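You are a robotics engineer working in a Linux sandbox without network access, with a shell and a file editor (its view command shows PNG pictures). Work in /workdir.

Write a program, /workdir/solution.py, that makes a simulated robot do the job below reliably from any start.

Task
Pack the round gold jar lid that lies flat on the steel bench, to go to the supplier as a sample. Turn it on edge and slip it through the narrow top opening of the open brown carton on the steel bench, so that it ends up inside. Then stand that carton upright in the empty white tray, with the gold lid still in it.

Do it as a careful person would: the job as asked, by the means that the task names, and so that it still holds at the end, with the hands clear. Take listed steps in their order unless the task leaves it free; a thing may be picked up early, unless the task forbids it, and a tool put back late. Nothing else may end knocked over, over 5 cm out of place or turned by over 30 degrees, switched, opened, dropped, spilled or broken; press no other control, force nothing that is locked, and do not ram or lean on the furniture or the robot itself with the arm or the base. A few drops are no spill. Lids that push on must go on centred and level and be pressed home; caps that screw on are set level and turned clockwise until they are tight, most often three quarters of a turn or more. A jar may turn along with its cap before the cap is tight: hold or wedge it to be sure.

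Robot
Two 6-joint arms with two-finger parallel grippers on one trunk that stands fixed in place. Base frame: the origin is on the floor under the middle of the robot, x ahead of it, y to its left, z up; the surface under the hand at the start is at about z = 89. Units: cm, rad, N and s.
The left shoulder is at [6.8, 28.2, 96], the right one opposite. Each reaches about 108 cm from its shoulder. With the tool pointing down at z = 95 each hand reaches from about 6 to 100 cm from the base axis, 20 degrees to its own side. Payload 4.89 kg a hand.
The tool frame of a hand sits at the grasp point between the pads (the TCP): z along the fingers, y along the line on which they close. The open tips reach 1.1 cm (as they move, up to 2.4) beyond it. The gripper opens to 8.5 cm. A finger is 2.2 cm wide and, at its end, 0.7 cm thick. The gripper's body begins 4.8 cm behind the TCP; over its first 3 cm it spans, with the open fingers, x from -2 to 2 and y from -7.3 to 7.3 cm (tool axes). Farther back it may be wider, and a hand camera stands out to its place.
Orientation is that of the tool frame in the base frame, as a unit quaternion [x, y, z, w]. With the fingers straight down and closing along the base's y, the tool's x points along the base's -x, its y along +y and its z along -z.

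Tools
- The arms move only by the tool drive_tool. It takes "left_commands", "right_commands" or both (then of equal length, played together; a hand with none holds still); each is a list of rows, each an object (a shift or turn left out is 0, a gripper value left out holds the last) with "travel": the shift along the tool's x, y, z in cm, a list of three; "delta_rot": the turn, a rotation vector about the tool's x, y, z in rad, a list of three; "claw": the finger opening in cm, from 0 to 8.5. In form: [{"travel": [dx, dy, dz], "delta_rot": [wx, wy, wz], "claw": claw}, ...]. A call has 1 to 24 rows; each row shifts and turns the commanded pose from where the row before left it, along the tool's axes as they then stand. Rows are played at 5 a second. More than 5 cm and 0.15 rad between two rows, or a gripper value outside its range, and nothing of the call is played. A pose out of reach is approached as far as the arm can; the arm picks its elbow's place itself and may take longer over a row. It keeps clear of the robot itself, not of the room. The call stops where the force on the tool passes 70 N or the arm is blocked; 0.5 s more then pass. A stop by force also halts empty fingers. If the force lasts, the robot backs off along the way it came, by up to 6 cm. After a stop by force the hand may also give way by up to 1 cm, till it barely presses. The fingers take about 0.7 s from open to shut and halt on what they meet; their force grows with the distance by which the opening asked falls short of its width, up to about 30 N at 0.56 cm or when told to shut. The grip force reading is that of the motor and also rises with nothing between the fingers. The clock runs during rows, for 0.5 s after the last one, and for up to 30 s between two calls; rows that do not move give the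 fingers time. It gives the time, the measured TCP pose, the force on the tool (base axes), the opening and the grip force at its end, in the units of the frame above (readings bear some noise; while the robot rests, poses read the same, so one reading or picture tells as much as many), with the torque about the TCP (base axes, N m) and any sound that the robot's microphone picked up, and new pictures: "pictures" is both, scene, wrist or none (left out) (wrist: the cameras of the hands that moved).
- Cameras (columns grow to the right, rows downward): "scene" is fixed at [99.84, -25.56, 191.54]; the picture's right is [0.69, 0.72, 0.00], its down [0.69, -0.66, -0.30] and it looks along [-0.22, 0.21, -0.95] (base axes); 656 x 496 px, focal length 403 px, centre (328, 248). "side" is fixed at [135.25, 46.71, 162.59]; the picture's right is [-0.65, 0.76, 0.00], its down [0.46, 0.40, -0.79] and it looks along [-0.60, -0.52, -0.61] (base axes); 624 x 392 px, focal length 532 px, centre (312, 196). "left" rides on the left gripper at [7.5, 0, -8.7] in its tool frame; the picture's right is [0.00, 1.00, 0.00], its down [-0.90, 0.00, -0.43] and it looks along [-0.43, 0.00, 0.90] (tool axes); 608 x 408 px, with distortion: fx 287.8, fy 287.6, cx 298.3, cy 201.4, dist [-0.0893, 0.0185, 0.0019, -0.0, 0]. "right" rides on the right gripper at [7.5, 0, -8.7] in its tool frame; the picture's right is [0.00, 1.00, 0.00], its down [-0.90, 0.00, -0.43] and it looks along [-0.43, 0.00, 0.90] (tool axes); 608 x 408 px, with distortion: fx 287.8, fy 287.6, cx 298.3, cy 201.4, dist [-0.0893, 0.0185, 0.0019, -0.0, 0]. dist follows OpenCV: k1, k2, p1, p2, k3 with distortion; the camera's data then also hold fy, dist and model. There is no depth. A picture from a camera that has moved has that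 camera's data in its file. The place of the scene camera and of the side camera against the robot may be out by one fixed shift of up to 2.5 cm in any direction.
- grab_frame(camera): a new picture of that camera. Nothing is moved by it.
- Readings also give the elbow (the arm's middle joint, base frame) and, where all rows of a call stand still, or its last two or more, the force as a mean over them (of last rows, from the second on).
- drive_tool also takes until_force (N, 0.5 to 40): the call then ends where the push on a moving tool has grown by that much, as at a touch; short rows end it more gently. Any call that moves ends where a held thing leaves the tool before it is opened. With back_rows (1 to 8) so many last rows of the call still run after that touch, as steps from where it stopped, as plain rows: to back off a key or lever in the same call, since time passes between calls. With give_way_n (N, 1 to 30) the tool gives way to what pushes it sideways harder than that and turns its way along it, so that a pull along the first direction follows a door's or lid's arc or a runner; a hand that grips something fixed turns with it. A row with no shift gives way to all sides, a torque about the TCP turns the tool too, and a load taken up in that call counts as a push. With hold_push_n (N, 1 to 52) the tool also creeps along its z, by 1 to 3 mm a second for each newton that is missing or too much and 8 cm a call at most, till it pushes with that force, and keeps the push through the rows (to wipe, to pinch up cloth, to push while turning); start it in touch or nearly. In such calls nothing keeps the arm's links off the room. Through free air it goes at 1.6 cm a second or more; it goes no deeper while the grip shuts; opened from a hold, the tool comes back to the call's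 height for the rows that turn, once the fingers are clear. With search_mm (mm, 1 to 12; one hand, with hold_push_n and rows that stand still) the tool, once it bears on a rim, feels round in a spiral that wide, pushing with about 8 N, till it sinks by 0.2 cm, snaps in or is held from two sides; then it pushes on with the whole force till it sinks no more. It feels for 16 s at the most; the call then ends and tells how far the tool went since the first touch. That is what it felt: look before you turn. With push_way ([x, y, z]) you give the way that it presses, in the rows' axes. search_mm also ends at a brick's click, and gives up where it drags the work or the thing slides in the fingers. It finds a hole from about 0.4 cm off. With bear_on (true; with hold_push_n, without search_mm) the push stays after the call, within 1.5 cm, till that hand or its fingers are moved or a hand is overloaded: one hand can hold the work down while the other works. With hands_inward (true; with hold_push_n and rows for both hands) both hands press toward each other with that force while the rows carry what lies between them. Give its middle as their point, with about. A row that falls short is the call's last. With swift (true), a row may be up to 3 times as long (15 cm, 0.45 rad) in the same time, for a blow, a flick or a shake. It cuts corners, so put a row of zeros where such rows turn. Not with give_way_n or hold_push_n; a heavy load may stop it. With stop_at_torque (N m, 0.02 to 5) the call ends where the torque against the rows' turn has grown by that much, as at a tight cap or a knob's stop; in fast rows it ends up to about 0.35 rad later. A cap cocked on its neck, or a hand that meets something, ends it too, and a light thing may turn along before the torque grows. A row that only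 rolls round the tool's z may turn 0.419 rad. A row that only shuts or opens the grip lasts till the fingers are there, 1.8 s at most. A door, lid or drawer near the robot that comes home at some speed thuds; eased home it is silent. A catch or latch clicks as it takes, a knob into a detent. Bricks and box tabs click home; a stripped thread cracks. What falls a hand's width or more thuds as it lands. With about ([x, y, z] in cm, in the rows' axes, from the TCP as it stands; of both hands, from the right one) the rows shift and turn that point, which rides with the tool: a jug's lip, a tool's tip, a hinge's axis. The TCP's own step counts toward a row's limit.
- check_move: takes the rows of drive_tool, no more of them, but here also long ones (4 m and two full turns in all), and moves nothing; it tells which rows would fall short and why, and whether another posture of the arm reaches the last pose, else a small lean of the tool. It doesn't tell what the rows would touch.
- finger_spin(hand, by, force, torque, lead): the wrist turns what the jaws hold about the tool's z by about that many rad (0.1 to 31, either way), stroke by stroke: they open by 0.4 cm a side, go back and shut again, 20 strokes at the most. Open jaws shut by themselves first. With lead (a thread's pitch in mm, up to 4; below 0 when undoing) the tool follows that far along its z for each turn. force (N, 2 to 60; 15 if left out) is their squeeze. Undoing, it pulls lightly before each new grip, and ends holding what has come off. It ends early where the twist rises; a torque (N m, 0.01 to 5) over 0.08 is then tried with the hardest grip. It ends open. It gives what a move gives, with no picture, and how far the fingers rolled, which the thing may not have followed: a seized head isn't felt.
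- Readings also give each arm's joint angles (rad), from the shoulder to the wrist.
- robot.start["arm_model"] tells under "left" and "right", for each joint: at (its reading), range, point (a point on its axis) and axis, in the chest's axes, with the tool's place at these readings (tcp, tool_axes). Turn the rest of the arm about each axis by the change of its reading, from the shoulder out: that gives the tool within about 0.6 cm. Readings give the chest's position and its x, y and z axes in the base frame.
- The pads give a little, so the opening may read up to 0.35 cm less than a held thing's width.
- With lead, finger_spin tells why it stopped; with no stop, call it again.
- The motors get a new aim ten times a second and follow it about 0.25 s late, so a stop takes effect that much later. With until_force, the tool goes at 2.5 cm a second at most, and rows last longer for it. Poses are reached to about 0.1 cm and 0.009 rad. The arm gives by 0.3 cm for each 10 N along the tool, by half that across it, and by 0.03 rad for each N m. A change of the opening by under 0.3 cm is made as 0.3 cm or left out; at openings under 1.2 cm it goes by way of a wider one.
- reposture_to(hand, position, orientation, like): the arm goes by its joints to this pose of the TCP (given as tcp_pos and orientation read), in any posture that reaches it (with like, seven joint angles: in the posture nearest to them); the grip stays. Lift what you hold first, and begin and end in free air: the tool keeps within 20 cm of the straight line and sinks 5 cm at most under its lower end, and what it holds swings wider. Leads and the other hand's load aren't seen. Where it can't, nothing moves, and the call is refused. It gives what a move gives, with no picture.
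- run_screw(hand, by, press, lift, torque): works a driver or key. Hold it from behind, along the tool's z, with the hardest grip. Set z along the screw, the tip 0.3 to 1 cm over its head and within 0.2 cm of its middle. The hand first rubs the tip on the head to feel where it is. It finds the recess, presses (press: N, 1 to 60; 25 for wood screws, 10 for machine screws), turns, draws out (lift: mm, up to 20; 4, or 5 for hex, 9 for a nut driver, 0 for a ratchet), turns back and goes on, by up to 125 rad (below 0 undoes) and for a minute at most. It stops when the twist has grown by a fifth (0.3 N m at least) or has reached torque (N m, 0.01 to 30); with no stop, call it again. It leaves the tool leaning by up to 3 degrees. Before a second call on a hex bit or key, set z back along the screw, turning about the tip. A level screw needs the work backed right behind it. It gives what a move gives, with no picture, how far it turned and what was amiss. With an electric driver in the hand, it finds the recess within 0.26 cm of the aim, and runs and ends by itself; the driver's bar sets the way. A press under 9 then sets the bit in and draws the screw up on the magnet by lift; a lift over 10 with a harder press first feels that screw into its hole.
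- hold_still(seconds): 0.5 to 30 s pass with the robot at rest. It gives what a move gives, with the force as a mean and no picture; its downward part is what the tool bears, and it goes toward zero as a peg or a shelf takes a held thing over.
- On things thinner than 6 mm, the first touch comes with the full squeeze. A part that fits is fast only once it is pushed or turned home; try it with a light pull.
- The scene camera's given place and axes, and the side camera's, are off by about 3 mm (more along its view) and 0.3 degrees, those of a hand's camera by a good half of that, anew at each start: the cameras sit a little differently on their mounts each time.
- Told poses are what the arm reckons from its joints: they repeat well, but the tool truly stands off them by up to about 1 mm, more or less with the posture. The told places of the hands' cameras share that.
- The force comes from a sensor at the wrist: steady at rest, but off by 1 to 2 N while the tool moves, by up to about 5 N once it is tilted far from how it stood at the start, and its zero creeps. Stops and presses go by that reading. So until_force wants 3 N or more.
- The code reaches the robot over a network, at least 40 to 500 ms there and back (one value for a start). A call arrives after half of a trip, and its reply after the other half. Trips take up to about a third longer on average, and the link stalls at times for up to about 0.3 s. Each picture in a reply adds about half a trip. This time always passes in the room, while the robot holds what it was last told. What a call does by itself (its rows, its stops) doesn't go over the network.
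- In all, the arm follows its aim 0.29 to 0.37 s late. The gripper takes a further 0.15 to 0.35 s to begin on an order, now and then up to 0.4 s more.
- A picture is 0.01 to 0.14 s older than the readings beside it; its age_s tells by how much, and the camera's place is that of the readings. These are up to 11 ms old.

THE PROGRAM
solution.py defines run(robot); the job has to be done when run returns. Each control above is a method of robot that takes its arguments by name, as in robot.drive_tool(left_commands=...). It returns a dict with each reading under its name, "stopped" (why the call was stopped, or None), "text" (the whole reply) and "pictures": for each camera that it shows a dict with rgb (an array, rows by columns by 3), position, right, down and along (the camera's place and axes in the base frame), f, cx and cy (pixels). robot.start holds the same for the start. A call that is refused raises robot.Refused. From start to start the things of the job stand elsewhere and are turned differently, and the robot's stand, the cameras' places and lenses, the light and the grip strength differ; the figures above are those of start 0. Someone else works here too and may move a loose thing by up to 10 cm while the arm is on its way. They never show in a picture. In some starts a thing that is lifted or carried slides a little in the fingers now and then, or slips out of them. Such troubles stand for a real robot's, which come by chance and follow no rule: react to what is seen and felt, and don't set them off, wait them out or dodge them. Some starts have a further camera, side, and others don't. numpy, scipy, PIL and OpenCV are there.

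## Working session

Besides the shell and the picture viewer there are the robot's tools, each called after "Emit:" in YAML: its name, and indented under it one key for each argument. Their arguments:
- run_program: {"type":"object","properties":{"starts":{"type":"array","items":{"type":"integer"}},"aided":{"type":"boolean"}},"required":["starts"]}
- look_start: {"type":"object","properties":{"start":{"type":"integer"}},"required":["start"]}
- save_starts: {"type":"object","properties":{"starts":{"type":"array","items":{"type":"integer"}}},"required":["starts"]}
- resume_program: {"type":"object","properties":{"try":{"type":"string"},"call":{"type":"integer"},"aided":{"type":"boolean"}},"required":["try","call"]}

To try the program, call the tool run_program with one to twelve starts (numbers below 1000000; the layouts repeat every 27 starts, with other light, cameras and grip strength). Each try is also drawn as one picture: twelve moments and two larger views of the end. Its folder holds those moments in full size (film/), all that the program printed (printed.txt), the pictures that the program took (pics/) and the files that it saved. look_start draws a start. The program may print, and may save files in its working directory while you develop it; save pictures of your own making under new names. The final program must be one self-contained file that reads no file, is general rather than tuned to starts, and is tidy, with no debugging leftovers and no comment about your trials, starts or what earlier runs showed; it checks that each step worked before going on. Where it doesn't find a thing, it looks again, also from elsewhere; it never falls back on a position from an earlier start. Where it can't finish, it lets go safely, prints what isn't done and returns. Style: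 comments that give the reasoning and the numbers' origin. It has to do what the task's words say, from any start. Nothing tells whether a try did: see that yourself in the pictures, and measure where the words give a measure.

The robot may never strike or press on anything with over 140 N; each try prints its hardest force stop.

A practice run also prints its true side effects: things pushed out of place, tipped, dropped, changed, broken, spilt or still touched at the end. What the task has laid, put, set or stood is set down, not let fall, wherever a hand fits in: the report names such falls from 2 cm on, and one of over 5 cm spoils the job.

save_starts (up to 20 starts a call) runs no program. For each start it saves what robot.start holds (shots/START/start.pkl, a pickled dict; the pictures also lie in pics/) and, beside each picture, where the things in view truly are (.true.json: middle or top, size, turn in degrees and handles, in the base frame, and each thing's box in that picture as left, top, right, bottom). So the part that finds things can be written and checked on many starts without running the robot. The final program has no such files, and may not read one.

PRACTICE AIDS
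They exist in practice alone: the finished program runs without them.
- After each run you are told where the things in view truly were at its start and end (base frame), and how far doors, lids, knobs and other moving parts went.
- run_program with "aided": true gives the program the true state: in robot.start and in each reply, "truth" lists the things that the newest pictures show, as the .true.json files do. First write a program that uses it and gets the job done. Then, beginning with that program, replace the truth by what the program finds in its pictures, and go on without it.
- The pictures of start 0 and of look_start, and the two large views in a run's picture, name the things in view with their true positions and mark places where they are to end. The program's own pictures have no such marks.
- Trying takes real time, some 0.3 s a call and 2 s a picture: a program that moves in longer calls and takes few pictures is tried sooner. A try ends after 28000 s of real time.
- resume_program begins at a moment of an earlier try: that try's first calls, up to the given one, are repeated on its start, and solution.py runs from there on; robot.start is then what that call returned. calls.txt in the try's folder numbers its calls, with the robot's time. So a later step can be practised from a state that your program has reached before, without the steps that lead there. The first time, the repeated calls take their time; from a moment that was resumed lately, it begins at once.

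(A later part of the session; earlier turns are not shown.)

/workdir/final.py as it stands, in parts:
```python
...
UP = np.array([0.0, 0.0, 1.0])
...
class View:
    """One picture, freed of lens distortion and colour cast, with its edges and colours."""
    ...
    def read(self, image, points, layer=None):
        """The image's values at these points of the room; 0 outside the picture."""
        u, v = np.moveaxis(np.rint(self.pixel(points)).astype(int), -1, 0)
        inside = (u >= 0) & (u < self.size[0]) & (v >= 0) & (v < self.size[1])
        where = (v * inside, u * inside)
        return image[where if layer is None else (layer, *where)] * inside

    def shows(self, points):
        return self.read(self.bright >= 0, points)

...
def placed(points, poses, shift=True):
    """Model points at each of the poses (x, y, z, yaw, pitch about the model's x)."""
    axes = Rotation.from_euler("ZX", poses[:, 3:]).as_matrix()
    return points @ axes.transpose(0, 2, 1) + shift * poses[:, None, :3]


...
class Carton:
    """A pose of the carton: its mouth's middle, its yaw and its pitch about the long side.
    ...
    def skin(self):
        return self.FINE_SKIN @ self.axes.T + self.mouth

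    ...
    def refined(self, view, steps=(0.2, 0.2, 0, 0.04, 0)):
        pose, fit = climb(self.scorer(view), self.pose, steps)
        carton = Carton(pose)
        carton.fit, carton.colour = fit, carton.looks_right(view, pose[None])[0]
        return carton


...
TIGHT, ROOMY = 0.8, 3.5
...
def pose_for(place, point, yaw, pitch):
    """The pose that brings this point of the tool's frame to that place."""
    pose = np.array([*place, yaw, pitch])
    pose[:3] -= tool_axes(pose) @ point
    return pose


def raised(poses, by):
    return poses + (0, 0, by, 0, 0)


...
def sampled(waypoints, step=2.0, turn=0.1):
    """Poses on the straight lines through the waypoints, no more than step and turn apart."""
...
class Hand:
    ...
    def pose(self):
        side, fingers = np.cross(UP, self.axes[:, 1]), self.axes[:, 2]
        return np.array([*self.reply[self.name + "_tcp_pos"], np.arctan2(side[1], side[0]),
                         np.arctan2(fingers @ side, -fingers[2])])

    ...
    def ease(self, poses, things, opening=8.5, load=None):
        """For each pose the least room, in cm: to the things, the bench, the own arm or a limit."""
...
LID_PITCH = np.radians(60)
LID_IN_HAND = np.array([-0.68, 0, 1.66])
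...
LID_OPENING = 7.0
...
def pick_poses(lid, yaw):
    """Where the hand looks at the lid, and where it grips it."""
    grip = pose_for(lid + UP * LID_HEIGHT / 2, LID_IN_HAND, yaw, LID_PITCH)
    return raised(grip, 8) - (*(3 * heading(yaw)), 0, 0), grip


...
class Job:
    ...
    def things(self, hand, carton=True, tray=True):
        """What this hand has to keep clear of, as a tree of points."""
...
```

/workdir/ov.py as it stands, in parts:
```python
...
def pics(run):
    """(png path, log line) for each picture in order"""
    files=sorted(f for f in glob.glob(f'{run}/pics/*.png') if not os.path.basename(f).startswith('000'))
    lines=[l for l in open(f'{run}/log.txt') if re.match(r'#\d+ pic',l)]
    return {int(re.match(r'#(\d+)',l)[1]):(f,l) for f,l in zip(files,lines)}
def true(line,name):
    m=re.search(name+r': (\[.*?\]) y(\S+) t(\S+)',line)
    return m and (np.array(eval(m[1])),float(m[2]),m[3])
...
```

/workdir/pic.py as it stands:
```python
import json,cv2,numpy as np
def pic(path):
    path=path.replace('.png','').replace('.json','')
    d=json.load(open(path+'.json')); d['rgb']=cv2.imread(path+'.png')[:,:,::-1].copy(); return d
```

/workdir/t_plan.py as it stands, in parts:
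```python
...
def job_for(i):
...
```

```bash
cd /workdir && cat src/d_job.py src/z_dev.py build.sh lg.sh
```

```text
# ---------------------------------------------------------------- the job

CAMERA = np.array([7.5, 0, -8.7])               # in the tool's frame
# The lid is taken with the fingers 30 degrees below level: any lower, and the hand's plug
# would touch the bench. The pads' lower corners are then 0.15 over the bench, just past
# the lid's middle.
LID_PITCH = np.radians(60)
LID_IN_HAND = np.array([-0.68, 0, 1.66])
PAD_CORNERS = np.array([(-1.1, 0, 2.13), (1.1, 0, 2.13)])      # when shut on the lid
LID_OPENING = 7.0


def ranked(options):
    """The plans that have room, best first, from tuples of (ease, cost, plan)."""
    possible = [o for o in options if o[0] >= TIGHT]
    return [o[2] for o in sorted(possible, key=lambda o: o[1] - min(o[0], ROOMY))]


def pick_poses(lid, yaw):
    """Where the hand looks at the lid, and where it grips it."""
    grip = pose_for(lid + UP * LID_HEIGHT / 2, LID_IN_HAND, yaw, LID_PITCH)
    return raised(grip, 8) - (*(3 * heading(yaw)), 0, 0), grip


def drop_pose(carton, side, lean, held=LID_IN_HAND):
    """The pose with the lid on edge in the mouth, and the fingertips 0.25 over the rim.

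    The hand leans towards the flap (side 1) or away from it (side -1).
    """
    pose = pose_for(carton.mouth - 0.15 * side * carton.back, held, carton.pose[3] + side * np.pi / 2, -lean)
    tips = (pose[:3] + PAD_CORNERS @ tool_axes(pose).T)[:, 2].min()
    return raised(pose, carton.mouth[2] + 0.25 - tips)


def grip_pose(carton, side, lean):
    """The pose with the pads on the narrow walls, 2.4 under the rim, and the camera on that side.

    The hand may lean away from the flap, which adds reach where the flap is on the far side.
    """
    return np.array([*(carton.mouth - 2.4 * UP), carton.pose[3] + side * np.pi / 2, side * lean])


class Job:
    def __init__(self, robot):
        self.robot = robot
        self.hands = [Hand(robot, "left"), Hand(robot, "right")]
        self.lid = self.carton = self.tray = None
        self.cutter = np.zeros((0, 3))
        self.lid_let_in = self.packed = False

    # Looking

    def view(self, camera):
        return View(self.robot.grab_frame(camera=camera)["pictures"][camera])

    def survey(self):
        """With both hands out of the way, find roughly where everything is."""
        for hand in self.hands:
            self.park(hand)
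        views = [self.view(camera) for camera in ("scene", "left", "right", "side")
                 if camera in self.robot.start["pictures"]]
        scene, left, right, *side = views
        self.cutter = find_cutter(views)
        self.tray = first(find_tray(view) for view in (scene, right, left, *side))
        self.carton = first(find_carton(view, self.tray) for view in views)
        self.lid = first(find_lid(view) for view in views)
        if self.carton is None or self.tray is None:
            raise Setback("the carton or the tray is not to be seen")

    def see_carton(self, view):
        """Take the carton's pose from this view, and tell by how much its ends had been off."""
        carton = find_carton(view, self.tray, self.carton)
        if carton is None:
            raise Setback("the carton is no longer where it was")
        moved = length(carton.skin() - self.carton.skin()).max()
        self.carton = carton
        return moved

    def inspect_carton(self):
        """Look straight down into the carton: where exactly is it, and is the lid in it?"""
        for _ in range(3):
            options = []
            for hand in self.hands:
                poses = np.array([pose_for(self.carton.mouth + 19 * UP, CAMERA, yaw, pitch)
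                                  for yaw, pitch in grid(np.radians(range(0, 360, 15)), (0.15, 0.44))])
                options += [(ease, self.effort(hand, pose), (hand, pose))
                            for ease, pose in zip(hand.ease(poses, self.things(hand)), poses)]
            hand = self.go_to_first(ranked(options), 8.5, "look into the carton")[0]
            view = self.view(hand.name)
            if self.see_carton(view) < 3.5:
                self.packed = self.carton.gold_inside(view) > 0.15
                return
        raise Setback("the carton does not keep its place")

    def in_tray(self):
        return self.tray.depth_inside(self.carton.mouth) > 4.5

    # Getting about

    def things(self, hand, carton=True, tray=True):
        """What this hand has to keep clear of, as a tree of points."""
        clouds = [self.cutter] + [other.parked_surface() for other in self.hands if other is not hand]
        if carton and self.carton:
            clouds.append(self.carton.skin())
        if tray and self.tray:
            clouds.append(self.tray.rim())
        return cKDTree(np.vstack(clouds))

    def effort(self, hand, pose):
        """A cost of getting there, so small that it only decides between equally roomy plans."""
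        return hand.effort(hand.pose, pose)

    def park(self, hand):
        if length(hand.pose[:3] - hand.park[:3]) > 2:
            way = hand.route(hand.pose, hand.park, self.things(hand), hand.opening)
            if way is None:
                raise Setback(f"the {hand.name} hand has no free way back")
            hand.follow(way)

    def go_to_first(self, plans, opening, purpose):
        """Go to the first pose of the first plan (hand, pose, ...) that has a way there."""
        for plan in plans[:12]:
            hand = plan[0]
            way = hand.route(hand.pose, plan[1], self.things(hand), opening or hand.opening)
            if way is not None:
                for other in self.hands:
                    if other is not hand:
                        self.park(other)
                hand.follow(way, *((3.5, 0.12) if hand.load else ()), opening=opening)
                return plan
        raise Setback("no hand has room to " + purpose)

    # The lid

    def drop_plans(self, hand, carton, held=LID_IN_HAND):
        """Ways to put the lid in. At a lean of 30 degrees it hangs plumb; the flap allows 20."""
        options, things = [], self.things(hand, carton=False)
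        for side, lean, cost in ((-1, 0.52, 0), (-1, 0.44, 0.1), (-1, 0.35, 0.3), (1, 0.35, 0.35)):
            pose = drop_pose(carton, side, lean, held)
            ease = hand.ease(sampled([raised(pose, 8.5), pose]), things, 5).min()
            options.append((ease, cost + self.effort(hand, pose), (hand, raised(pose, 8.5), side, lean)))
        return ranked(options)

    def pick_plans(self, carton):
        options = []
        for hand in self.hands:
            drops = self.drop_plans(hand, carton)
            if drops:
                things = cKDTree(np.vstack([self.things(hand, carton=False).data, carton.skin()]))
                for yaw in np.radians(range(0, 360, 8)):
                    above, grip = pick_poses(self.lid, yaw)
                    ease = hand.ease(sampled([above, raised(grip, 2), grip, raised(grip, 8)]), things, LID_OPENING)
                    cost = 0.5 * self.effort(hand, above) + min(hand.effort(above, drop[1]) for drop in drops)
                    options.append((ease.min(), cost, (hand, above, yaw)))
        return ranked(options)

    def see_lid(self, hand):
        lid = find_lid(self.view(hand.name), self.lid)
        if lid is None:
            raise Setback("the lid is no longer where it was")
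        lid[2] = floor_at(lid, self.tray)
        moved, self.lid = length(lid - self.lid), lid
        return moved

    def pick_lid(self):
        for _ in range(5):
            hand, _, yaw = self.go_to_first(self.pick_plans(self.carton), LID_OPENING, "take the lid")
            if self.see_lid(hand) > 1:
                continue
            hand.follow([raised(pick_poses(self.lid, yaw)[1], 2)], 3)
            if self.see_lid(hand) < 0.8:
                break
            hand.follow([raised(hand.pose, 6)])
        else:
            raise Setback("the lid does not keep its place")
        # The open tips touch the bench 0.3 under the pose at which the shut ones just clear it.
        grip = pick_poses(self.lid, yaw)[1]
        if not hand.follow([raised(grip, 0.4)], 0.5, touch=5):
            hand.follow([raised(grip, -1)], 0.2, touch=5)
        if abs(hand.pose[2] + 0.32 - grip[2]) > 0.55:
            raise Setback("the fingers did not meet the bench beside the lid")
        grip[2] = hand.pose[2] + 0.32
        hand.follow([grip])
        hand.grip(3.8)
        hand.load, self.lid = [(*LID_IN_HAND, 2.4)], None
        self.check_hold(hand, 2 * LID_RADIUS, "lid")
        hand.follow([raised(grip, 7)], 2)
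        self.check_hold(hand, 2 * LID_RADIUS, "lid")
        return hand

    def check_hold(self, hand, width, name):
        if abs(hand.opening - width) > 0.3:
            hand.load = []
            raise Setback(f"the {name} is not between the fingers")

    def insert_lid(self, hand):
        held = LID_IN_HAND
        for _ in range(5):
            _, _, side, lean = self.go_to_first(self.drop_plans(hand, self.carton, held), None, "put the lid in")
            self.check_hold(hand, 2 * LID_RADIUS, "lid")
            view = self.view(hand.name)
            held, tilt, fit = lid_in_hand(view, hand.pose)
            if self.see_carton(view) > 1:
                continue
            hand.follow([raised(drop_pose(self.carton, side, lean, held), 3.2)], 2)
            view = self.view(hand.name)
            held, tilt, fit = lid_in_hand(view, hand.pose)
            if self.see_carton(view) < 0.7:
                pose = drop_pose(self.carton, side, lean, held)
                if not hand.follow([raised(pose, 2), pose], 0.5, touch=4):
                    break
            hand.follow([raised(hand.pose, 6)], 2)
        else:
            raise Setback("the lid does not find the carton's mouth")
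        self.check_hold(hand, 2 * LID_RADIUS, "lid")
        hand.grip(5.2)
        hand.load, self.lid_let_in = [], True
        hand.follow([raised(hand.pose, 8)], 2)

    # The carton

    def carry_plans(self, carton, spots, costs, yaws=np.radians(range(0, 360, 20))):
        """Ways to take this carton and stand it at one of the spots, turned as suits the arm."""
        options = []
        for hand, side, lean in itertools.product(self.hands, (-1, 1), (0, 0.26, 0.52)):
            things, grip = self.things(hand, False, False), grip_pose(carton, side, lean)
            at_grip = hand.ease(np.array([drawn_back(grip, 7.5), grip, raised(grip, CARRY)]), things).min()
            if at_grip < TIGHT:
                continue
            which, turn = grid(range(len(spots)), np.append(yaws, yaws[1:] - 2 * np.pi)).T
            goals = np.tile(grip, (len(turn), 1))
            goals[:, :3] = spots[which.astype(int)] + (CARTON_HEIGHT - 2.4) * UP
            goals[:, 3] += turn
            ease = np.min([hand.ease(p, things) for p in (goals, raised(goals, CARRY), drawn_back(goals, 8))], 0)
            cost = costs[which.astype(int)] + 0.2 * np.abs(turn) + lean + 0.2 * (side > 0)
            for i in np.argsort(cost - np.minimum(ease, min(at_grip, ROOMY)))[:8]:
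                load = [(*(depth * -UP @ tool_axes(grip)), 4.5) for depth in (0, 5)]
                way = hand.ease(raised(sampled([grip, goals[i]]), CARRY), things, 7.3, load).min()
                options.append((min(at_grip, ease[i], way), cost[i] + self.effort(hand, grip),
                                (hand, drawn_back(grip, 7.5), side, lean, goals[i])))
        return ranked(options)

    def tray_plans(self, carton):
        # The carton's corners lie 4.2 from its middle; 6.5 leaves 2.3 for the doubt about the tray.
        spots = grid(np.linspace(-9.6, 9.6, 7), np.linspace(-4.6, 4.6, 5), [TRAY_FLOOR - TRAY_RIM + 0.1])
        spots = spots @ self.tray.axes.T + self.tray.middle
        return self.carry_plans(carton, spots, 0.35 * (TRAY_HALF[1] - self.tray.depth_inside(spots))
                                + 0.02 * length(spots - carton.mouth))

    def move_carton(self, plans):
        """`plans` gives the ways to carry the carton from where it was last seen."""
        for _ in range(5):
            hand, _, side, lean, goal = self.go_to_first(plans(self.carton), 8.5, "carry the carton")
            if self.see_carton(self.view(hand.name)) > 1:
                continue
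            hand.follow([drawn_back(grip_pose(self.carton, side, lean), 4.7)], 2)
            if self.see_carton(self.view(hand.name)) < 0.7:
                grip = grip_pose(self.carton, side, lean)
                if not hand.follow([drawn_back(grip, 4.5), grip], 0.5, touch=4):
                    break
            hand.follow([drawn_back(hand.pose, 6)], 2)
        else:
            raise Setback("the fingers do not get round the carton")
        hand.grip(6.9)
        hand.load = [(0, 0, 3, 4.5)]
        self.check_hold(hand, 7.35, "carton")
        self.view(hand.name)
        hand.follow([raised(grip, CARRY)], 1.5)
        self.view(hand.name)
        hand.follow([raised(grip, CARRY), raised(goal, CARRY)], 2.2, 0.1)
        self.check_hold(hand, 7.35, "carton")
        self.view(hand.name)
        if not hand.follow([raised(goal, -1)], 0.3, touch=4):
            raise Setback("the carton does not meet the tray")
        self.view(hand.name)
        hand.grip(8.5)
        hand.load = []
        self.carton = Carton([*goal[:2], goal[2] + 2.4, goal[3] - side * np.pi / 2, 0])
        hand.follow([drawn_back(hand.pose, 8)], 2)

    def shift_carton(self, helps):
        """Stand the carton on a free spot of the bench from which `helps` finds a way on."""
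        corners = self.tray.rim()[:, :2]
        known = Delaunay(np.vstack([corners, self.carton.mouth[:2] + grid((-1, 1), (-1, 1)),
                                    *([] if self.lid is None else [self.lid[:2]])]))
        spots = grid(range(-24, 25, 6), range(-24, 25, 6), [0]) + (*self.carton.mouth[:2], BENCH)
        spots = spots[(known.find_simplex(spots[:, :2]) >= 0) & (self.tray.depth_inside(spots) < -7.5)]
        if self.lid is not None:
            spots = spots[length(spots - self.lid) > 10]
        for spot in sorted(spots, key=lambda s: length(s - self.carton.mouth)):
            for turn in np.radians((0, 45, -45, 90, -90, 135, -135, 180)):
                there = Carton([*spot[:2], BENCH + CARTON_HEIGHT, self.carton.pose[3] + turn, 0])

                def plans(carton):
                    turn = (there.pose[3] - carton.pose[3]) % (2 * np.pi)
                    return self.carry_plans(carton, spot[None], np.zeros(1), np.array([turn, turn]))

                if plans(self.carton) and helps(there):
                    return self.move_carton(plans)
        raise Setback("there is no better place for the carton")

    def next_step(self):
        """Do what comes next, as judged from a look into the carton. True if nothing is left."""
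        self.inspect_carton()
        if not self.packed:
            if self.lid is None:
                raise Setback("the lid is not to be seen")
            if self.pick_plans(self.carton):
                self.insert_lid(self.pick_lid())
            else:
                self.shift_carton(self.pick_plans)
        elif not self.in_tray():
            if self.tray_plans(self.carton):
                self.move_carton(self.tray_plans)
            else:
                self.shift_carton(self.tray_plans)
        else:
            return True
        return False

    def back_off(self):
        for hand in self.hands:
            if hand.pose[2] < BENCH + 17:
                hand.load = []
                hand.follow([raised(hand.pose, 6)], 2)


CARRY = 4.4


def first(results):
    return next((r for r in results if r is not None), None)


def run(robot):
    job = Job(robot)
    for _ in range(6):
        try:
            job.back_off()
            job.survey()
            for _ in range(6):
                if job.next_step():
                    for hand in job.hands:
                        job.park(hand)
                    print("Done: the lid is in the carton, which stands in the tray.")
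                    return
        except (Setback, robot.Refused) as trouble:
            print("Setback:", trouble)
    print("Not done.")

# ================= development logging only
import time as _time
_LOG = open('log.txt', 'w'); _T = {}; _N = [0]
def _log(*a): print(*a, file=_LOG, flush=True)
def _r(v, n=2): return np.round(np.asarray(v, float), n).tolist()
class _Robot:
    def __init__(s, r): s.r = r; s.start = r.start; s.Refused = r.Refused; s.note(r.start)
    def note(s, reply):
        if reply.get('truth') is not None:
            _T.clear(); _T.update({t['name']: t for t in reply['truth']})
    def drive_tool(s, **k):
        _N[0] += 1; r = s.r.drive_tool(**k); h = 'left' if 'left_commands' in k else 'right'
        _log(f"#{_N[0]} t{r['time']} {h} n{len(k[h+'_commands'])} p{r[h+'_tcp_pos']} o{r[h+'_opening']} g{r[h+'_grasp_force']} F{r[h+'_wrist_force']} q3 {r[h+'_joint angles'][3]} q6 {r[h+'_joint angles'][6]}", r.get('heard') or '', r['stopped'] or '', 'SHORT: ' + r['text'][:300] if 'short' in r['text'] or 'out of reach' in r['text'] else '')
        return r
    def grab_frame(s, **k):
        _N[0] += 1; r = s.r.grab_frame(**k); s.note(r)
        import glob as _g
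        _log(f"#{_N[0]} pic {k['camera']}", *[f"{n}: {_T[n].get('centre') or _T[n].get('top')} y{_T[n].get('yaw')} t{_T[n].get('tilt')}" for n in ('lid', 'soap box', 'white drying tray') if n in _T])
        return r
    def __getattr__(s, n): return getattr(s.r, n)
def _wrap(name, show):
    f = globals()[name]
    def g(*a, **k):
        t = _time.process_time(); r = f(*a, **k); _log('   ', name, None if r is None else show(r, a), f'{_time.process_time()-t:.1f}s'); return r
    globals()[name] = g
def _err(p, n, key='centre'): return 'err %s' % _r(np.array(p[:2]) - _T[n][key][:2]) if n in _T else ''
_wrap('find_lid', lambda r, a: f"{_r(r)} {_err(r, 'lid')}")
_wrap('find_carton', lambda c, a: f"{_r(c.pose[:3])} y{np.degrees(wrapped(c.pose[3])):.0f} f{c.fit:.2f} c{c.colour:.2f} gold {c.gold_inside(a[0]):.2f} {_err(c.mouth, 'soap box')}")
_wrap('find_tray', lambda c, a: f"{_r(c.pose[:3])} y{np.degrees(wrapped(c.pose[3])):.0f} f{c.fit:.2f} {_err(c.middle, 'white drying tray', 'top')}")
_wrap('find_cutter', lambda p, a: (np.save(f'cutter{_N[0]}.npy', p), len(p), len(p) and _r(p.min(0), 0), len(p) and _r(p.max(0), 0))[1:])
_wrap('lid_in_hand', lambda r, a: f"{_r(r[0])} tilt {r[1]:.2f} f{r[2]:.2f} true {_r((np.array(_T['lid']['centre']) - a[1][:3]) @ tool_axes(a[1])) if 'lid' in _T else ''}")
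_go = Job.go_to_first
def _go2(s, plans, opening, purpose):
    _log('>>', purpose, len(plans), plans and (plans[0][0].name, *[_r(x) for x in plans[0][1:]])); return _go(s, plans, opening, purpose)
Job.go_to_first = _go2
_si = Setback.__init__
def _si2(s, m): _log('!! SETBACK', m); Exception.__init__(s, m)
Setback.__init__ = _si2
_run = run
def run(robot):
    _run(_Robot(robot))
#!/bin/bash
cd /workdir; cat src/a_head.py src/b_see.py src/c_move.py src/d_job.py > final.py
if [ "$1" = dev ]; then cat final.py src/z_dev.py > solution.py; elif [ "$1" = final ]; then cp final.py solution.py; fi
#!/bin/bash
# lg.sh run_start from to : compact log
f=/workdir/runs/$1/log.txt
awk -v a=${2:-0} -v b=${3:-999} '{ if ($0 ~ /^#/) {n=substr($1,2)+0} if (n>=a && n<=b) print }' $f | sed 's/white drying tray.*//; s/soap box/box/; s/ q3 .* q6 [-0-9.]*//; s/the force on the tool changed.*/TOUCH/; s/; the commanded pose.*//; s/ [0-9.]*s$//' | cut -c1-170
```

```bash
cd /workdir && cat t_plan.py data.py ov.py t8.py; ls runs | tail -15; ls runs/009_start118; cat runs/009_start118/printed.txt
```

```text
import sys,time
from final import *
from data import load
import lib
class Fake:
    def __init__(s,st): s.start=st
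cut=np.load('cutter.npy')
def job_for(i):
    s,T=load(i); j=Job(Fake(s))
    j.lid=np.r_[T['lid']['centre'][:2],89.]
    b=T['soap box']; j.carton=Carton([*b['centre'][:2],89+CARTON_HEIGHT,np.radians(b['yaw']),0])
    t=T['white drying tray']; j.tray=Tray([*t['top'][:2],91.1,np.radians(t['yaw']),0])
    card=next((load(k)[1]['batch card']['centre'] for k in (i,i+27) if k<39 and 'batch card' in load(k)[1]),None)
    j.cutter=cut+[card[0],card[1]+36,0] if card else cut+[64,0,0]
    for h in j.hands: put(h,h.park)
    return j,s
def put(h,p):
    h.reply=dict(h.reply); h.reply[h.name+'_tcp_pos']=p[:3]; h.reply[h.name+'_orientation']=Rotation.from_matrix(tool_axes(p)).as_quat()
if __name__=='__main__':
  j,s=job_for(0)
  for h in j.hands:
    A=lib.Arm(s,h.name)
    for p in (h.park,np.array([70,10,100,-1.4,1.05]),np.array([70,10,100,1.4,1.05]),np.array([75,0,105,2.5,-.4])):
        q=A.ik(p[:3],tool_axes(p))
        if q is None: continue
        pts=A.fk(q)[2]; m,st,roll=h.links(p[None])
        print(h.name,np.round(q,2),round(roll[0],2),np.round(m[0,0]-pts[2],1),np.round(m[0,6]-pts[3],1),np.round(m[0,8]-pts[4],1),h.ease(p[None],j.things(h)).round(1))
  for i in range(27):
    j,s=job_for(i); t0=time.time(); o=f'{i:2d} '
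    P=j.pick_plans(j.carton)
    if P:
        h,above,yaw=P[0]; g=pick_poses(j.lid,yaw)[1]; w=h.route(h.park,above,j.things(h),7)
        o+=f'{h.name} n{len(P)} yaw {np.degrees(wrapped(yaw)):.0f} e{h.ease(sampled([above,g]),j.things(h),7).min():.1f} way {None if w is None else len(w)} '
        put(h,raised(g,7)); h.load=[(*LID_IN_HAND,2.4)]; D=j.drop_plans(h,j.carton); w=h.route(h.pose,D[0][1],j.things(h),4.7); h.load=[]
        o+=f'drop n{len(D)} {D[0][2:]} way {None if w is None else (len(w),len(sampled(w,3.5,.12)),round(w[:,2].max()))} '; put(h,h.park)
    else: o+='NO PICK '
    t1=time.time(); C=j.tray_plans(j.carton)
    if C: h,a,side,lean,goal=C[0]; o+=f'| {h.name} n{len(C)} {side} {lean} depth {j.tray.depth_inside(goal[:3]):.1f} turn {np.degrees(goal[3]-a[3]):.0f} e{h.ease(np.array([a,goal,drawn_back(goal,8)]),j.things(h,False,False)).min():.1f}'
    else: o+='| NO CARRY'
    print(o,round(t1-t0,1),round(time.time()-t1,1))
import json,glob,pickle,numpy as np,os
def load(i):
    T={}
    for f in glob.glob(f'/workdir/shots/{i}/pics/*.true.json'):
        for t in json.load(open(f))['things']: T[t['name']]=t
    return pickle.load(open(f'/workdir/shots/{i}/start.pkl','rb')),T
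import sys,glob,re,os
from final import *
from pic import pic
def pics(run):
    """(png path, log line) for each picture in order"""
    files=sorted(f for f in glob.glob(f'{run}/pics/*.png') if not os.path.basename(f).startswith('000'))
    lines=[l for l in open(f'{run}/log.txt') if re.match(r'#\d+ pic',l)]
    return {int(re.match(r'#(\d+)',l)[1]):(f,l) for f,l in zip(files,lines)}
def true(line,name):
    m=re.search(name+r': (\[.*?\]) y(\S+) t(\S+)',line)
    return m and (np.array(eval(m[1])),float(m[2]),m[3])
def image(p):
    rgb=p['rgb']
    if 'dist' in p: rgb=cv2.undistort(rgb,np.array([[p['f'],0,p['cx']],[0,p['fy'],p['cy']],[0,0,1]]),np.array(p['dist'],float))
    return rgb[:,:,::-1].copy()
def crop(im,v,centre,half,size=500,marks=()):
    c=v.pixel(centre); h=half*v.focal/length(centre-v.position); S=size/2/h
    M=np.array([[S,0,size/2-S*c[0]],[0,S,size/2-S*c[1]]]); o=cv2.warpAffine(im,M,(size,size),flags=cv2.INTER_CUBIC)
    for P,col in marks:
        for q in v.pixel(P): cv2.circle(o,tuple(np.rint(M@[*q,1]).astype(int)),1,col,-1)
    return o
def sheet(ims,cols,out='v/a.png'):
    while len(ims)%cols: ims.append(ims[0]*0)
    cv2.imwrite(out,np.vstack([np.hstack(ims[i:i+cols]) for i in range(0,len(ims),cols)]))
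from ov import *
import final
def lidc(v):
    l=find_lid(v)
    if l is None: return None
    r,tg=circle(32); p=np.r_[l[:2],90.4]; return l,v.on_edges(p+r*2.3,tg).mean(),gold_near(v,p,r)
for run in sorted(glob.glob(sys.argv[1])):
    P=pics(run); o=run[-3:]
    for n in sorted(P)[:4]:
        f,l=P[n]; cam=l.split()[2]
        if n>6: continue
        l=' '.join(x[1] for k,x in P.items() if k<=6); v=View(pic(f)); o+=f' |{cam[:2]} '
        t=find_tray(v); T=true(l,'white drying tray')
        o+='T --------' if t is None else 'T%4.1f %.2f'%(length((t.middle-T[0])[:2]),t.fit)
        c=find_carton(v,None); T=true(l,'soap box')
        o+=' C ---------' if c is None else ' C%4.1f%s %.2f'%(length((c.mouth-T[0])[:2]),' ' if abs(wrapped(c.pose[3]-np.radians(T[1])))<.2 else '!',c.fit)
        c=lidc(v); T=true(l,'lid')
        o+=' L ------------' if c is None else ' L%4.1f %.2f %.2f'%(length((c[0]-T[0])[:2]),c[1],c[2])
    print(o.replace(' 0.',' .'))
008_start109
008_start112
008_start115
009_start108
009_start110
009_start111
009_start113
009_start114
009_start115
009_start116
009_start117
009_start118
009_start121
009_start129
009_start134
calls.txt
cutter27.npy
cutter47.npy
cutter6.npy
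cutter68.npy
film
film.png
log.txt
pics
printed.txt
solution.py
Setback: the left hand did not arrive: stopped in row 11 (left hand): the held thing left the tool; the commanded pose is now the measured one
Setback: the left hand did not arrive: stopped in row 11 (left hand): the held thing left the tool; the commanded pose is now the measured one
Setback: the left hand did not arrive: stopped in row 8 (left hand): the held thing left the tool; the commanded pose is now the measured one
Done: the lid is in the carton, which stands in the tray.
```

```bash
cd /workdir && mkdir -p old && cp -r src old/src_009 && cp final.py old/final_009.py && cat > t_stand.py <<'E'
from t_plan import *
DEEP=np.array([0,0,0.15])
def swing(lid,yaw,turn):
    P=[(yaw,LID_PITCH),(yaw,0.26),(yaw+turn,0.26),(yaw+turn,LID_PITCH-np.pi/2)]
    W=[pose_for(lid+UP*3.3,LID_IN_HAND,y,p) for y,p in P]
    W+=[pose_for(lid+UP*2.35,LID_IN_HAND,*P[-1]),pose_for(lid+UP*2.35,DEEP,yaw+turn,0),pose_for(lid+UP*18,DEEP,yaw+turn,0)]
    return np.array(W)
for i in range(27):
    j,s=job_for(i); o=f'{i:2d} lid {j.lid[:2].round()} c {j.carton.mouth[:2].round()}'
    for h in j.hands:
        th=j.things(h); tc=j.things(h,carton=False)
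        d=[h.ease(sampled([raised(p,8.5),p]),tc,5).min() for p in [pose_for(j.carton.mouth+2.2*UP,DEEP,j.carton.pose[3]+side*np.pi/2,0) for side in (1,-1)]]
        best={}
        for yaw in np.radians(range(0,360,8)):
            above,grip=pick_poses(j.lid,yaw)
            e=h.ease(sampled([above,raised(grip,2),grip]),th,LID_OPENING).min()
            if e<TIGHT: continue
            for turn in (0,.6,-.6,1.2,-1.2,1.8,-1.8):
                e2=min(e,h.ease(sampled(swing(j.lid,yaw,turn)),th,5.6).min())
                k=abs(turn); best[k]=max(best.get(k,-9),e2)
        o+=f' | {h.name[0]} drop {np.round(d,1)} '+' '.join(f'{v:.1f}' for v in best.values())
    print(o)
E
python3 t_stand.py
```

```text
 0 lid [79. 20.] c [84. 10.] | l drop [-2.5 -2.5] -1.0 -1.0 -0.8 -0.8 | r drop [-19.7 -19.7] -9.0 -9.0 -9.0 -9.0
 1 lid [70. 22.] c [54. 12.] | l drop [3.5 2. ] 3.5 3.5 3.5 3.5 | r drop [3.5 3.5] -9.0 -9.0 -9.0 -9.0
 2 lid [62. 15.] c [59.  2.] | l drop [3.5 3.5] 1.4 1.5 2.3 2.4 | r drop [3.5 3.5] 1.9 1.5 1.0 0.4
 3 lid [78. 25.] c [62.  6.] | l drop [1.3 3.5] 3.5 3.5 3.5 3.5 | r drop [3.5 3.5] -9.0 -9.0 -9.0 -9.0
 4 lid [73. 15.] c [77. -8.] | l drop [-7. -7.] 3.2 3.5 3.5 3.5 | r drop [3.5 3.5] -6.8 -6.8 -6.8 -9.0
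 5 lid [70. 27.] c [63.  8.] | l drop [3.5 3.5] 3.5 3.5 3.5 3.5 | r drop [3.5 3.5] -9.0 -9.0 -9.0 -9.0
 6 lid [66. 20.] c [72. 11.] | l drop [3.5 3.5] -1.3 -1.1 -1.2 -0.6 | r drop [-3.3 -3.3] -3.5 -3.5 -3.5 -6.3
 7 lid [71. 20.] c [65. -3.] | l drop [3.5 3.5] 3.5 3.5 3.5 3.5 | r drop [3.5 3.5] -9.0 -9.0 -9.0 -9.0
 8 lid [65. 26.] c [49.  2.] | l drop [3.5 3.5] 3.5 3.5 3.5 3.5 | r drop [3.5 3.5] -9.0 -9.0 -9.0 -9.0
 9 lid [73. 25.] c [71. -6.] | l drop [3.5 3.5] 3.5 3.5 3.5 3.5 | r drop [3.5 3.5] -9.0 -9.0 -9.0 -9.0
10 lid [79. 20.] c [57.  6.] | l drop [3.5 3.5] 3.5 3.5 3.5 3.5 | r drop [ 3.5 -2.5] -9.0 -9.0 -9.0 -9.0
11 lid [75. 19.] c [77. -0.] | l drop [0.5 0.5] 2.2 3.5 3.5 3.5 | r drop [1.2 1.2] -9.0 -9.0 -9.0 -9.0
12 lid [75. 20.] c [ 58. -15.] | l drop [3.5 3.5] 3.5 3.5 3.5 3.5 | r drop [3.5 3.5] -9.0 -9.0 -9.0 -9.0
13 lid [70. 26.] c [54. 22.] | l drop [3.5 3.5] 3.0 3.0 2.8 1.9 | r drop [-0.2  3.5] -9.0 -9.0 -9.0 -9.0
14 lid [68. 20.] c [49. 19.] | l drop [3.5 3.5] 3.5 3.5 3.5 2.5 | r drop [3.5 3.5] -5.7 -5.7 -8.3 -9.0
15 lid [73. 20.] c [74.  3.] | l drop [1.6 3.5] 1.4 3.5 3.5 3.5 | r drop [2.4 2.4] -9.0 -9.0 -9.0 -9.0
16 lid [65. 26.] c [47. 30.] | l drop [3.5 3.5] 3.5 3.5 3.5 3.5 | r drop [0.7 0.7] -9.0 -9.0 -9.0 -9.0
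17 lid [65. 32.] c [64. 14.] | l drop [3.5 3.5] 3.5 3.5 3.5 3.5 | r drop [ 3.5 -2.2] -9.0 -9.0 -9.0 -9.0
18 lid [70. 25.] c [56. 32.] | l drop [3.5 3.5] 3.5 3.5 3.5 1.2 | r drop [-11.7 -11.7] -9.0 -9.0 -9.0 -9.0
19 lid [70. 18.] c [ 51. -15.] | l drop [3.5 3.5] 3.5 3.5 3.2 3.5 | r drop [3.5 3.5] -6.5 -6.5 -6.5 -9.0
20 lid [70. 30.] c [53. -1.] | l drop [3.5 3.5] 3.5 3.5 3.5 3.5 | r drop [3.5 3.5] -9.0 -9.0 -9.0 -9.0
21 lid [75. 23.] c [67. 28.] | l drop [3.5 3.5]  | r drop [-16.8 -16.8] 
22 lid [62. 20.] c [55.  2.] | l drop [3.5 3.5] 3.5 3.5 3.5 3.5 | r drop [3.5 3.5] 2.1 2.1 2.1 -0.6
23 lid [65. 28.] c [53. 29.] | l drop [3.5 3.5] -0.0 0.0 -0.1 -0.1 | r drop [-3.3 -3.3] -9.0 -9.0 -9.0 -9.0
24 lid [65. 24.] c [49. 21.] | l drop [3.5 3.5] 3.5 3.5 3.5 2.7 | r drop [3.5 3.5] -6.7 -6.7 -6.7 -7.2
25 lid [75. 17.] c [60.  6.] | l drop [-2.3  3.5] 3.5 3.5 3.1 3.5 | r drop [3.5 3.5] -9.0 -9.0 -9.0 -9.0
26 lid [74. 15.] c [ 68. -16.] | l drop [-2.5 -2.5] 3.5 3.5 3.5 3.5 | r drop [3.5 3.5] -8.2 -8.2 -8.2 -9.0
```

```bash
cd /workdir && cat > t9.py <<'E'
from ov import *
import final
final.CARTON_FIT=final.CARTON_COLOUR=0
for run in sorted(glob.glob('runs/009*')):
    P=pics(run); o=run[-3:]
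    for n in sorted(P):
        f,l=P[n]; cam=l.split()[2]; T=true(l,'soap box')
        if not T: continue
        v=View(pic(f)); z=T[0][2]+5.0
        c=Carton([*T[0][:2],99 if abs(T[0][2]-94)<.25 else z,np.radians(T[1]),0])
        if v.shows(c.skin()).mean()<.5: continue
        c=c.refined(v,(0.4,0.4,0,.04,0))
        b=v.read(v.brown,placed(c.SKIN[::2]*.9,c.pose[None])).mean()
        o+=f' {cam[0]}{n}:{c.fit*100:.0f}/{b*100:.0f}'
    print(o)
E
python3 t9.py; grep -h gold runs/009*/log.txt | sed 's/.*gold //; s/ .*//' | sort -n | uniq -c | tail -32 | tr '\n' ' '
```

```text
108 s3:60/95 l4:42/92 r5:20/0 s6:46/84 l8:65/100 l11:48/98 l13:22/49 l21:58/98 l23:52/99 l28:59/98 l30:58/94 l32:53/93 l35:49/100 l37:45/100 l39:48/100 l41:48/100 l45:62/97 l48:56/83 l50:54/83 l53:36/60 l55:39/60 l57:42/57 l59:39/58 r64:61/93
110 s3:45/94 l4:51/85 r5:44/90 s6:65/86 l8:64/97 l11:41/80 l13:46/86 l22:62/98 l24:53/98 l29:57/100 r32:46/93 r34:39/93 r37:29/65 r39:35/65 r41:43/64 r43:36/64 r47:64/99
111 s3:63/93 l4:52/83 r5:55/85 s6:53/88 l8:62/98 l11:34/72 l21:64/91 l23:43/64 s26:62/94 l27:53/82 r28:55/92 s29:55/88
113 s3:56/86 l4:54/91 r5:34/83 s6:34/83 l8:64/100 l11:38/94 l20:64/91 l22:43/60 l27:62/99 r30:63/91 r32:62/93 r35:33/64 r37:36/65 r39:35/67 r41:32/66 r45:64/98
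114 s3:59/90 l4:58/75 r5:42/85 s6:50/88 l8:67/86 l11:59/91 l13:28/57 l21:73/93 l23:69/95 l28:66/86 r31:63/91 r33:53/93 r36:41/67 r38:34/68 r40:39/67 r42:36/68 r46:63/94
115 s3:55/97 l4:50/81 r5:51/86 s6:55/92 r8:61/100 l11:28/47 l20:67/91 l22:48/67 l27:66/97 r30:57/88 r32:53/86 r35:32/58 r37:33/59 r39:33/59 r41:31/59 r45:59/97
116 s3:57/91 l4:40/81 r5:50/83 s6:59/77 l8:69/98 l11:21/39 l20:63/98 l22:57/98 l27:61/99 l29:62/95 l31:61/98 l34:49/100 l36:54/100 l38:52/100 l40:51/100 l44:62/94
117 s3:50/95 l4:40/84 r5:39/67 s6:49/85 r8:63/95 s22:50/95 l23:42/86 r24:40/69 s25:49/83 r27:62/98 l41:66/98 l43:59/99 l48:55/94 r51:60/86 r53:57/91 r56:48/90 r58:53/91 r61:52/93 r63:57/93 r67:69/89
118 s3:65/68 l4:55/72 r5:47/91 s6:59/86 l8:60/91 s44:65/68 l45:57/78 r46:47/88 s47:60/90 l49:62/97 l52:25/47 l54:29/44 s65:65/69 l66:55/80 r67:47/89 s68:60/86 l70:60/91 l75:21/30 l84:68/94 l86:57/97 l91:63/100 r94:60/94 r96:51/92 r99:38/93 r101:38/94 r104:35/98 r106:38/98 r110:65/99
121 s3:64/91 l4:53/99 r5:39/80 s6:45/75 l8:54/90 l13:32/52 l22:66/91 l24:42/62 s27:64/85 l28:52/98 r29:41/80 s30:44/74 l57:67/91 l59:43/69 l64:62/98 r67:58/83 r69:59/83 r72:22/52 r74:31/58 r77:33/58 r79:32/58 r83:64/90
129 s3:50/99 l4:57/89 r5:40/91 s6:61/90 l8:59/100 l10:59/93 l12:52/93 l15:36/67 l17:40/67 l19:39/64 l21:37/64 l25:65/100 l28:51/88 l30:22/48 l38:70/91 l40:48/65 s43:49/93 l44:60/88 r45:39/89 s46:52/91 l48:63/100 s54:49/93 l55:52/84 r56:39/82 s57:52/91 l59:61/100 s65:49/93 l66:52/81 r67:38/83 s68:52/91 l70:65/100 s76:49/93 l77:52/80 r78:39/97 s79:52/91 l81:63/100 s87:48/93 l88:55/80 r89:41/85 s90:52/90 l92:63/100
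134 s3:49/90 l4:39/76 r5:57/97 s6:57/92 r8:63/98 r21:70/97 r23:56/98 r28:58/92 r30:55/97 r32:53/90 r35:35/72 r37:44/68 r39:42/78 r41:46/78 r45:62/98
      1 0.06       1 0.07       1 0.08       1 0.29       1 0.41       1 0.49       1 0.60       1 0.84       1 1.04       1 1.23       1 1.35       1 1.36       1 1.50       1 1.57       1 1.70       1 2.49       1 2.66       1 2.67       1 2.74       1 2.84       1 2.89       1 2.99       1 3.10       1 3.11       1 3.13       1 3.37       1 3.43       1 3.44       1 3.45       1 3.47       1 3.67       1 3.73 
```

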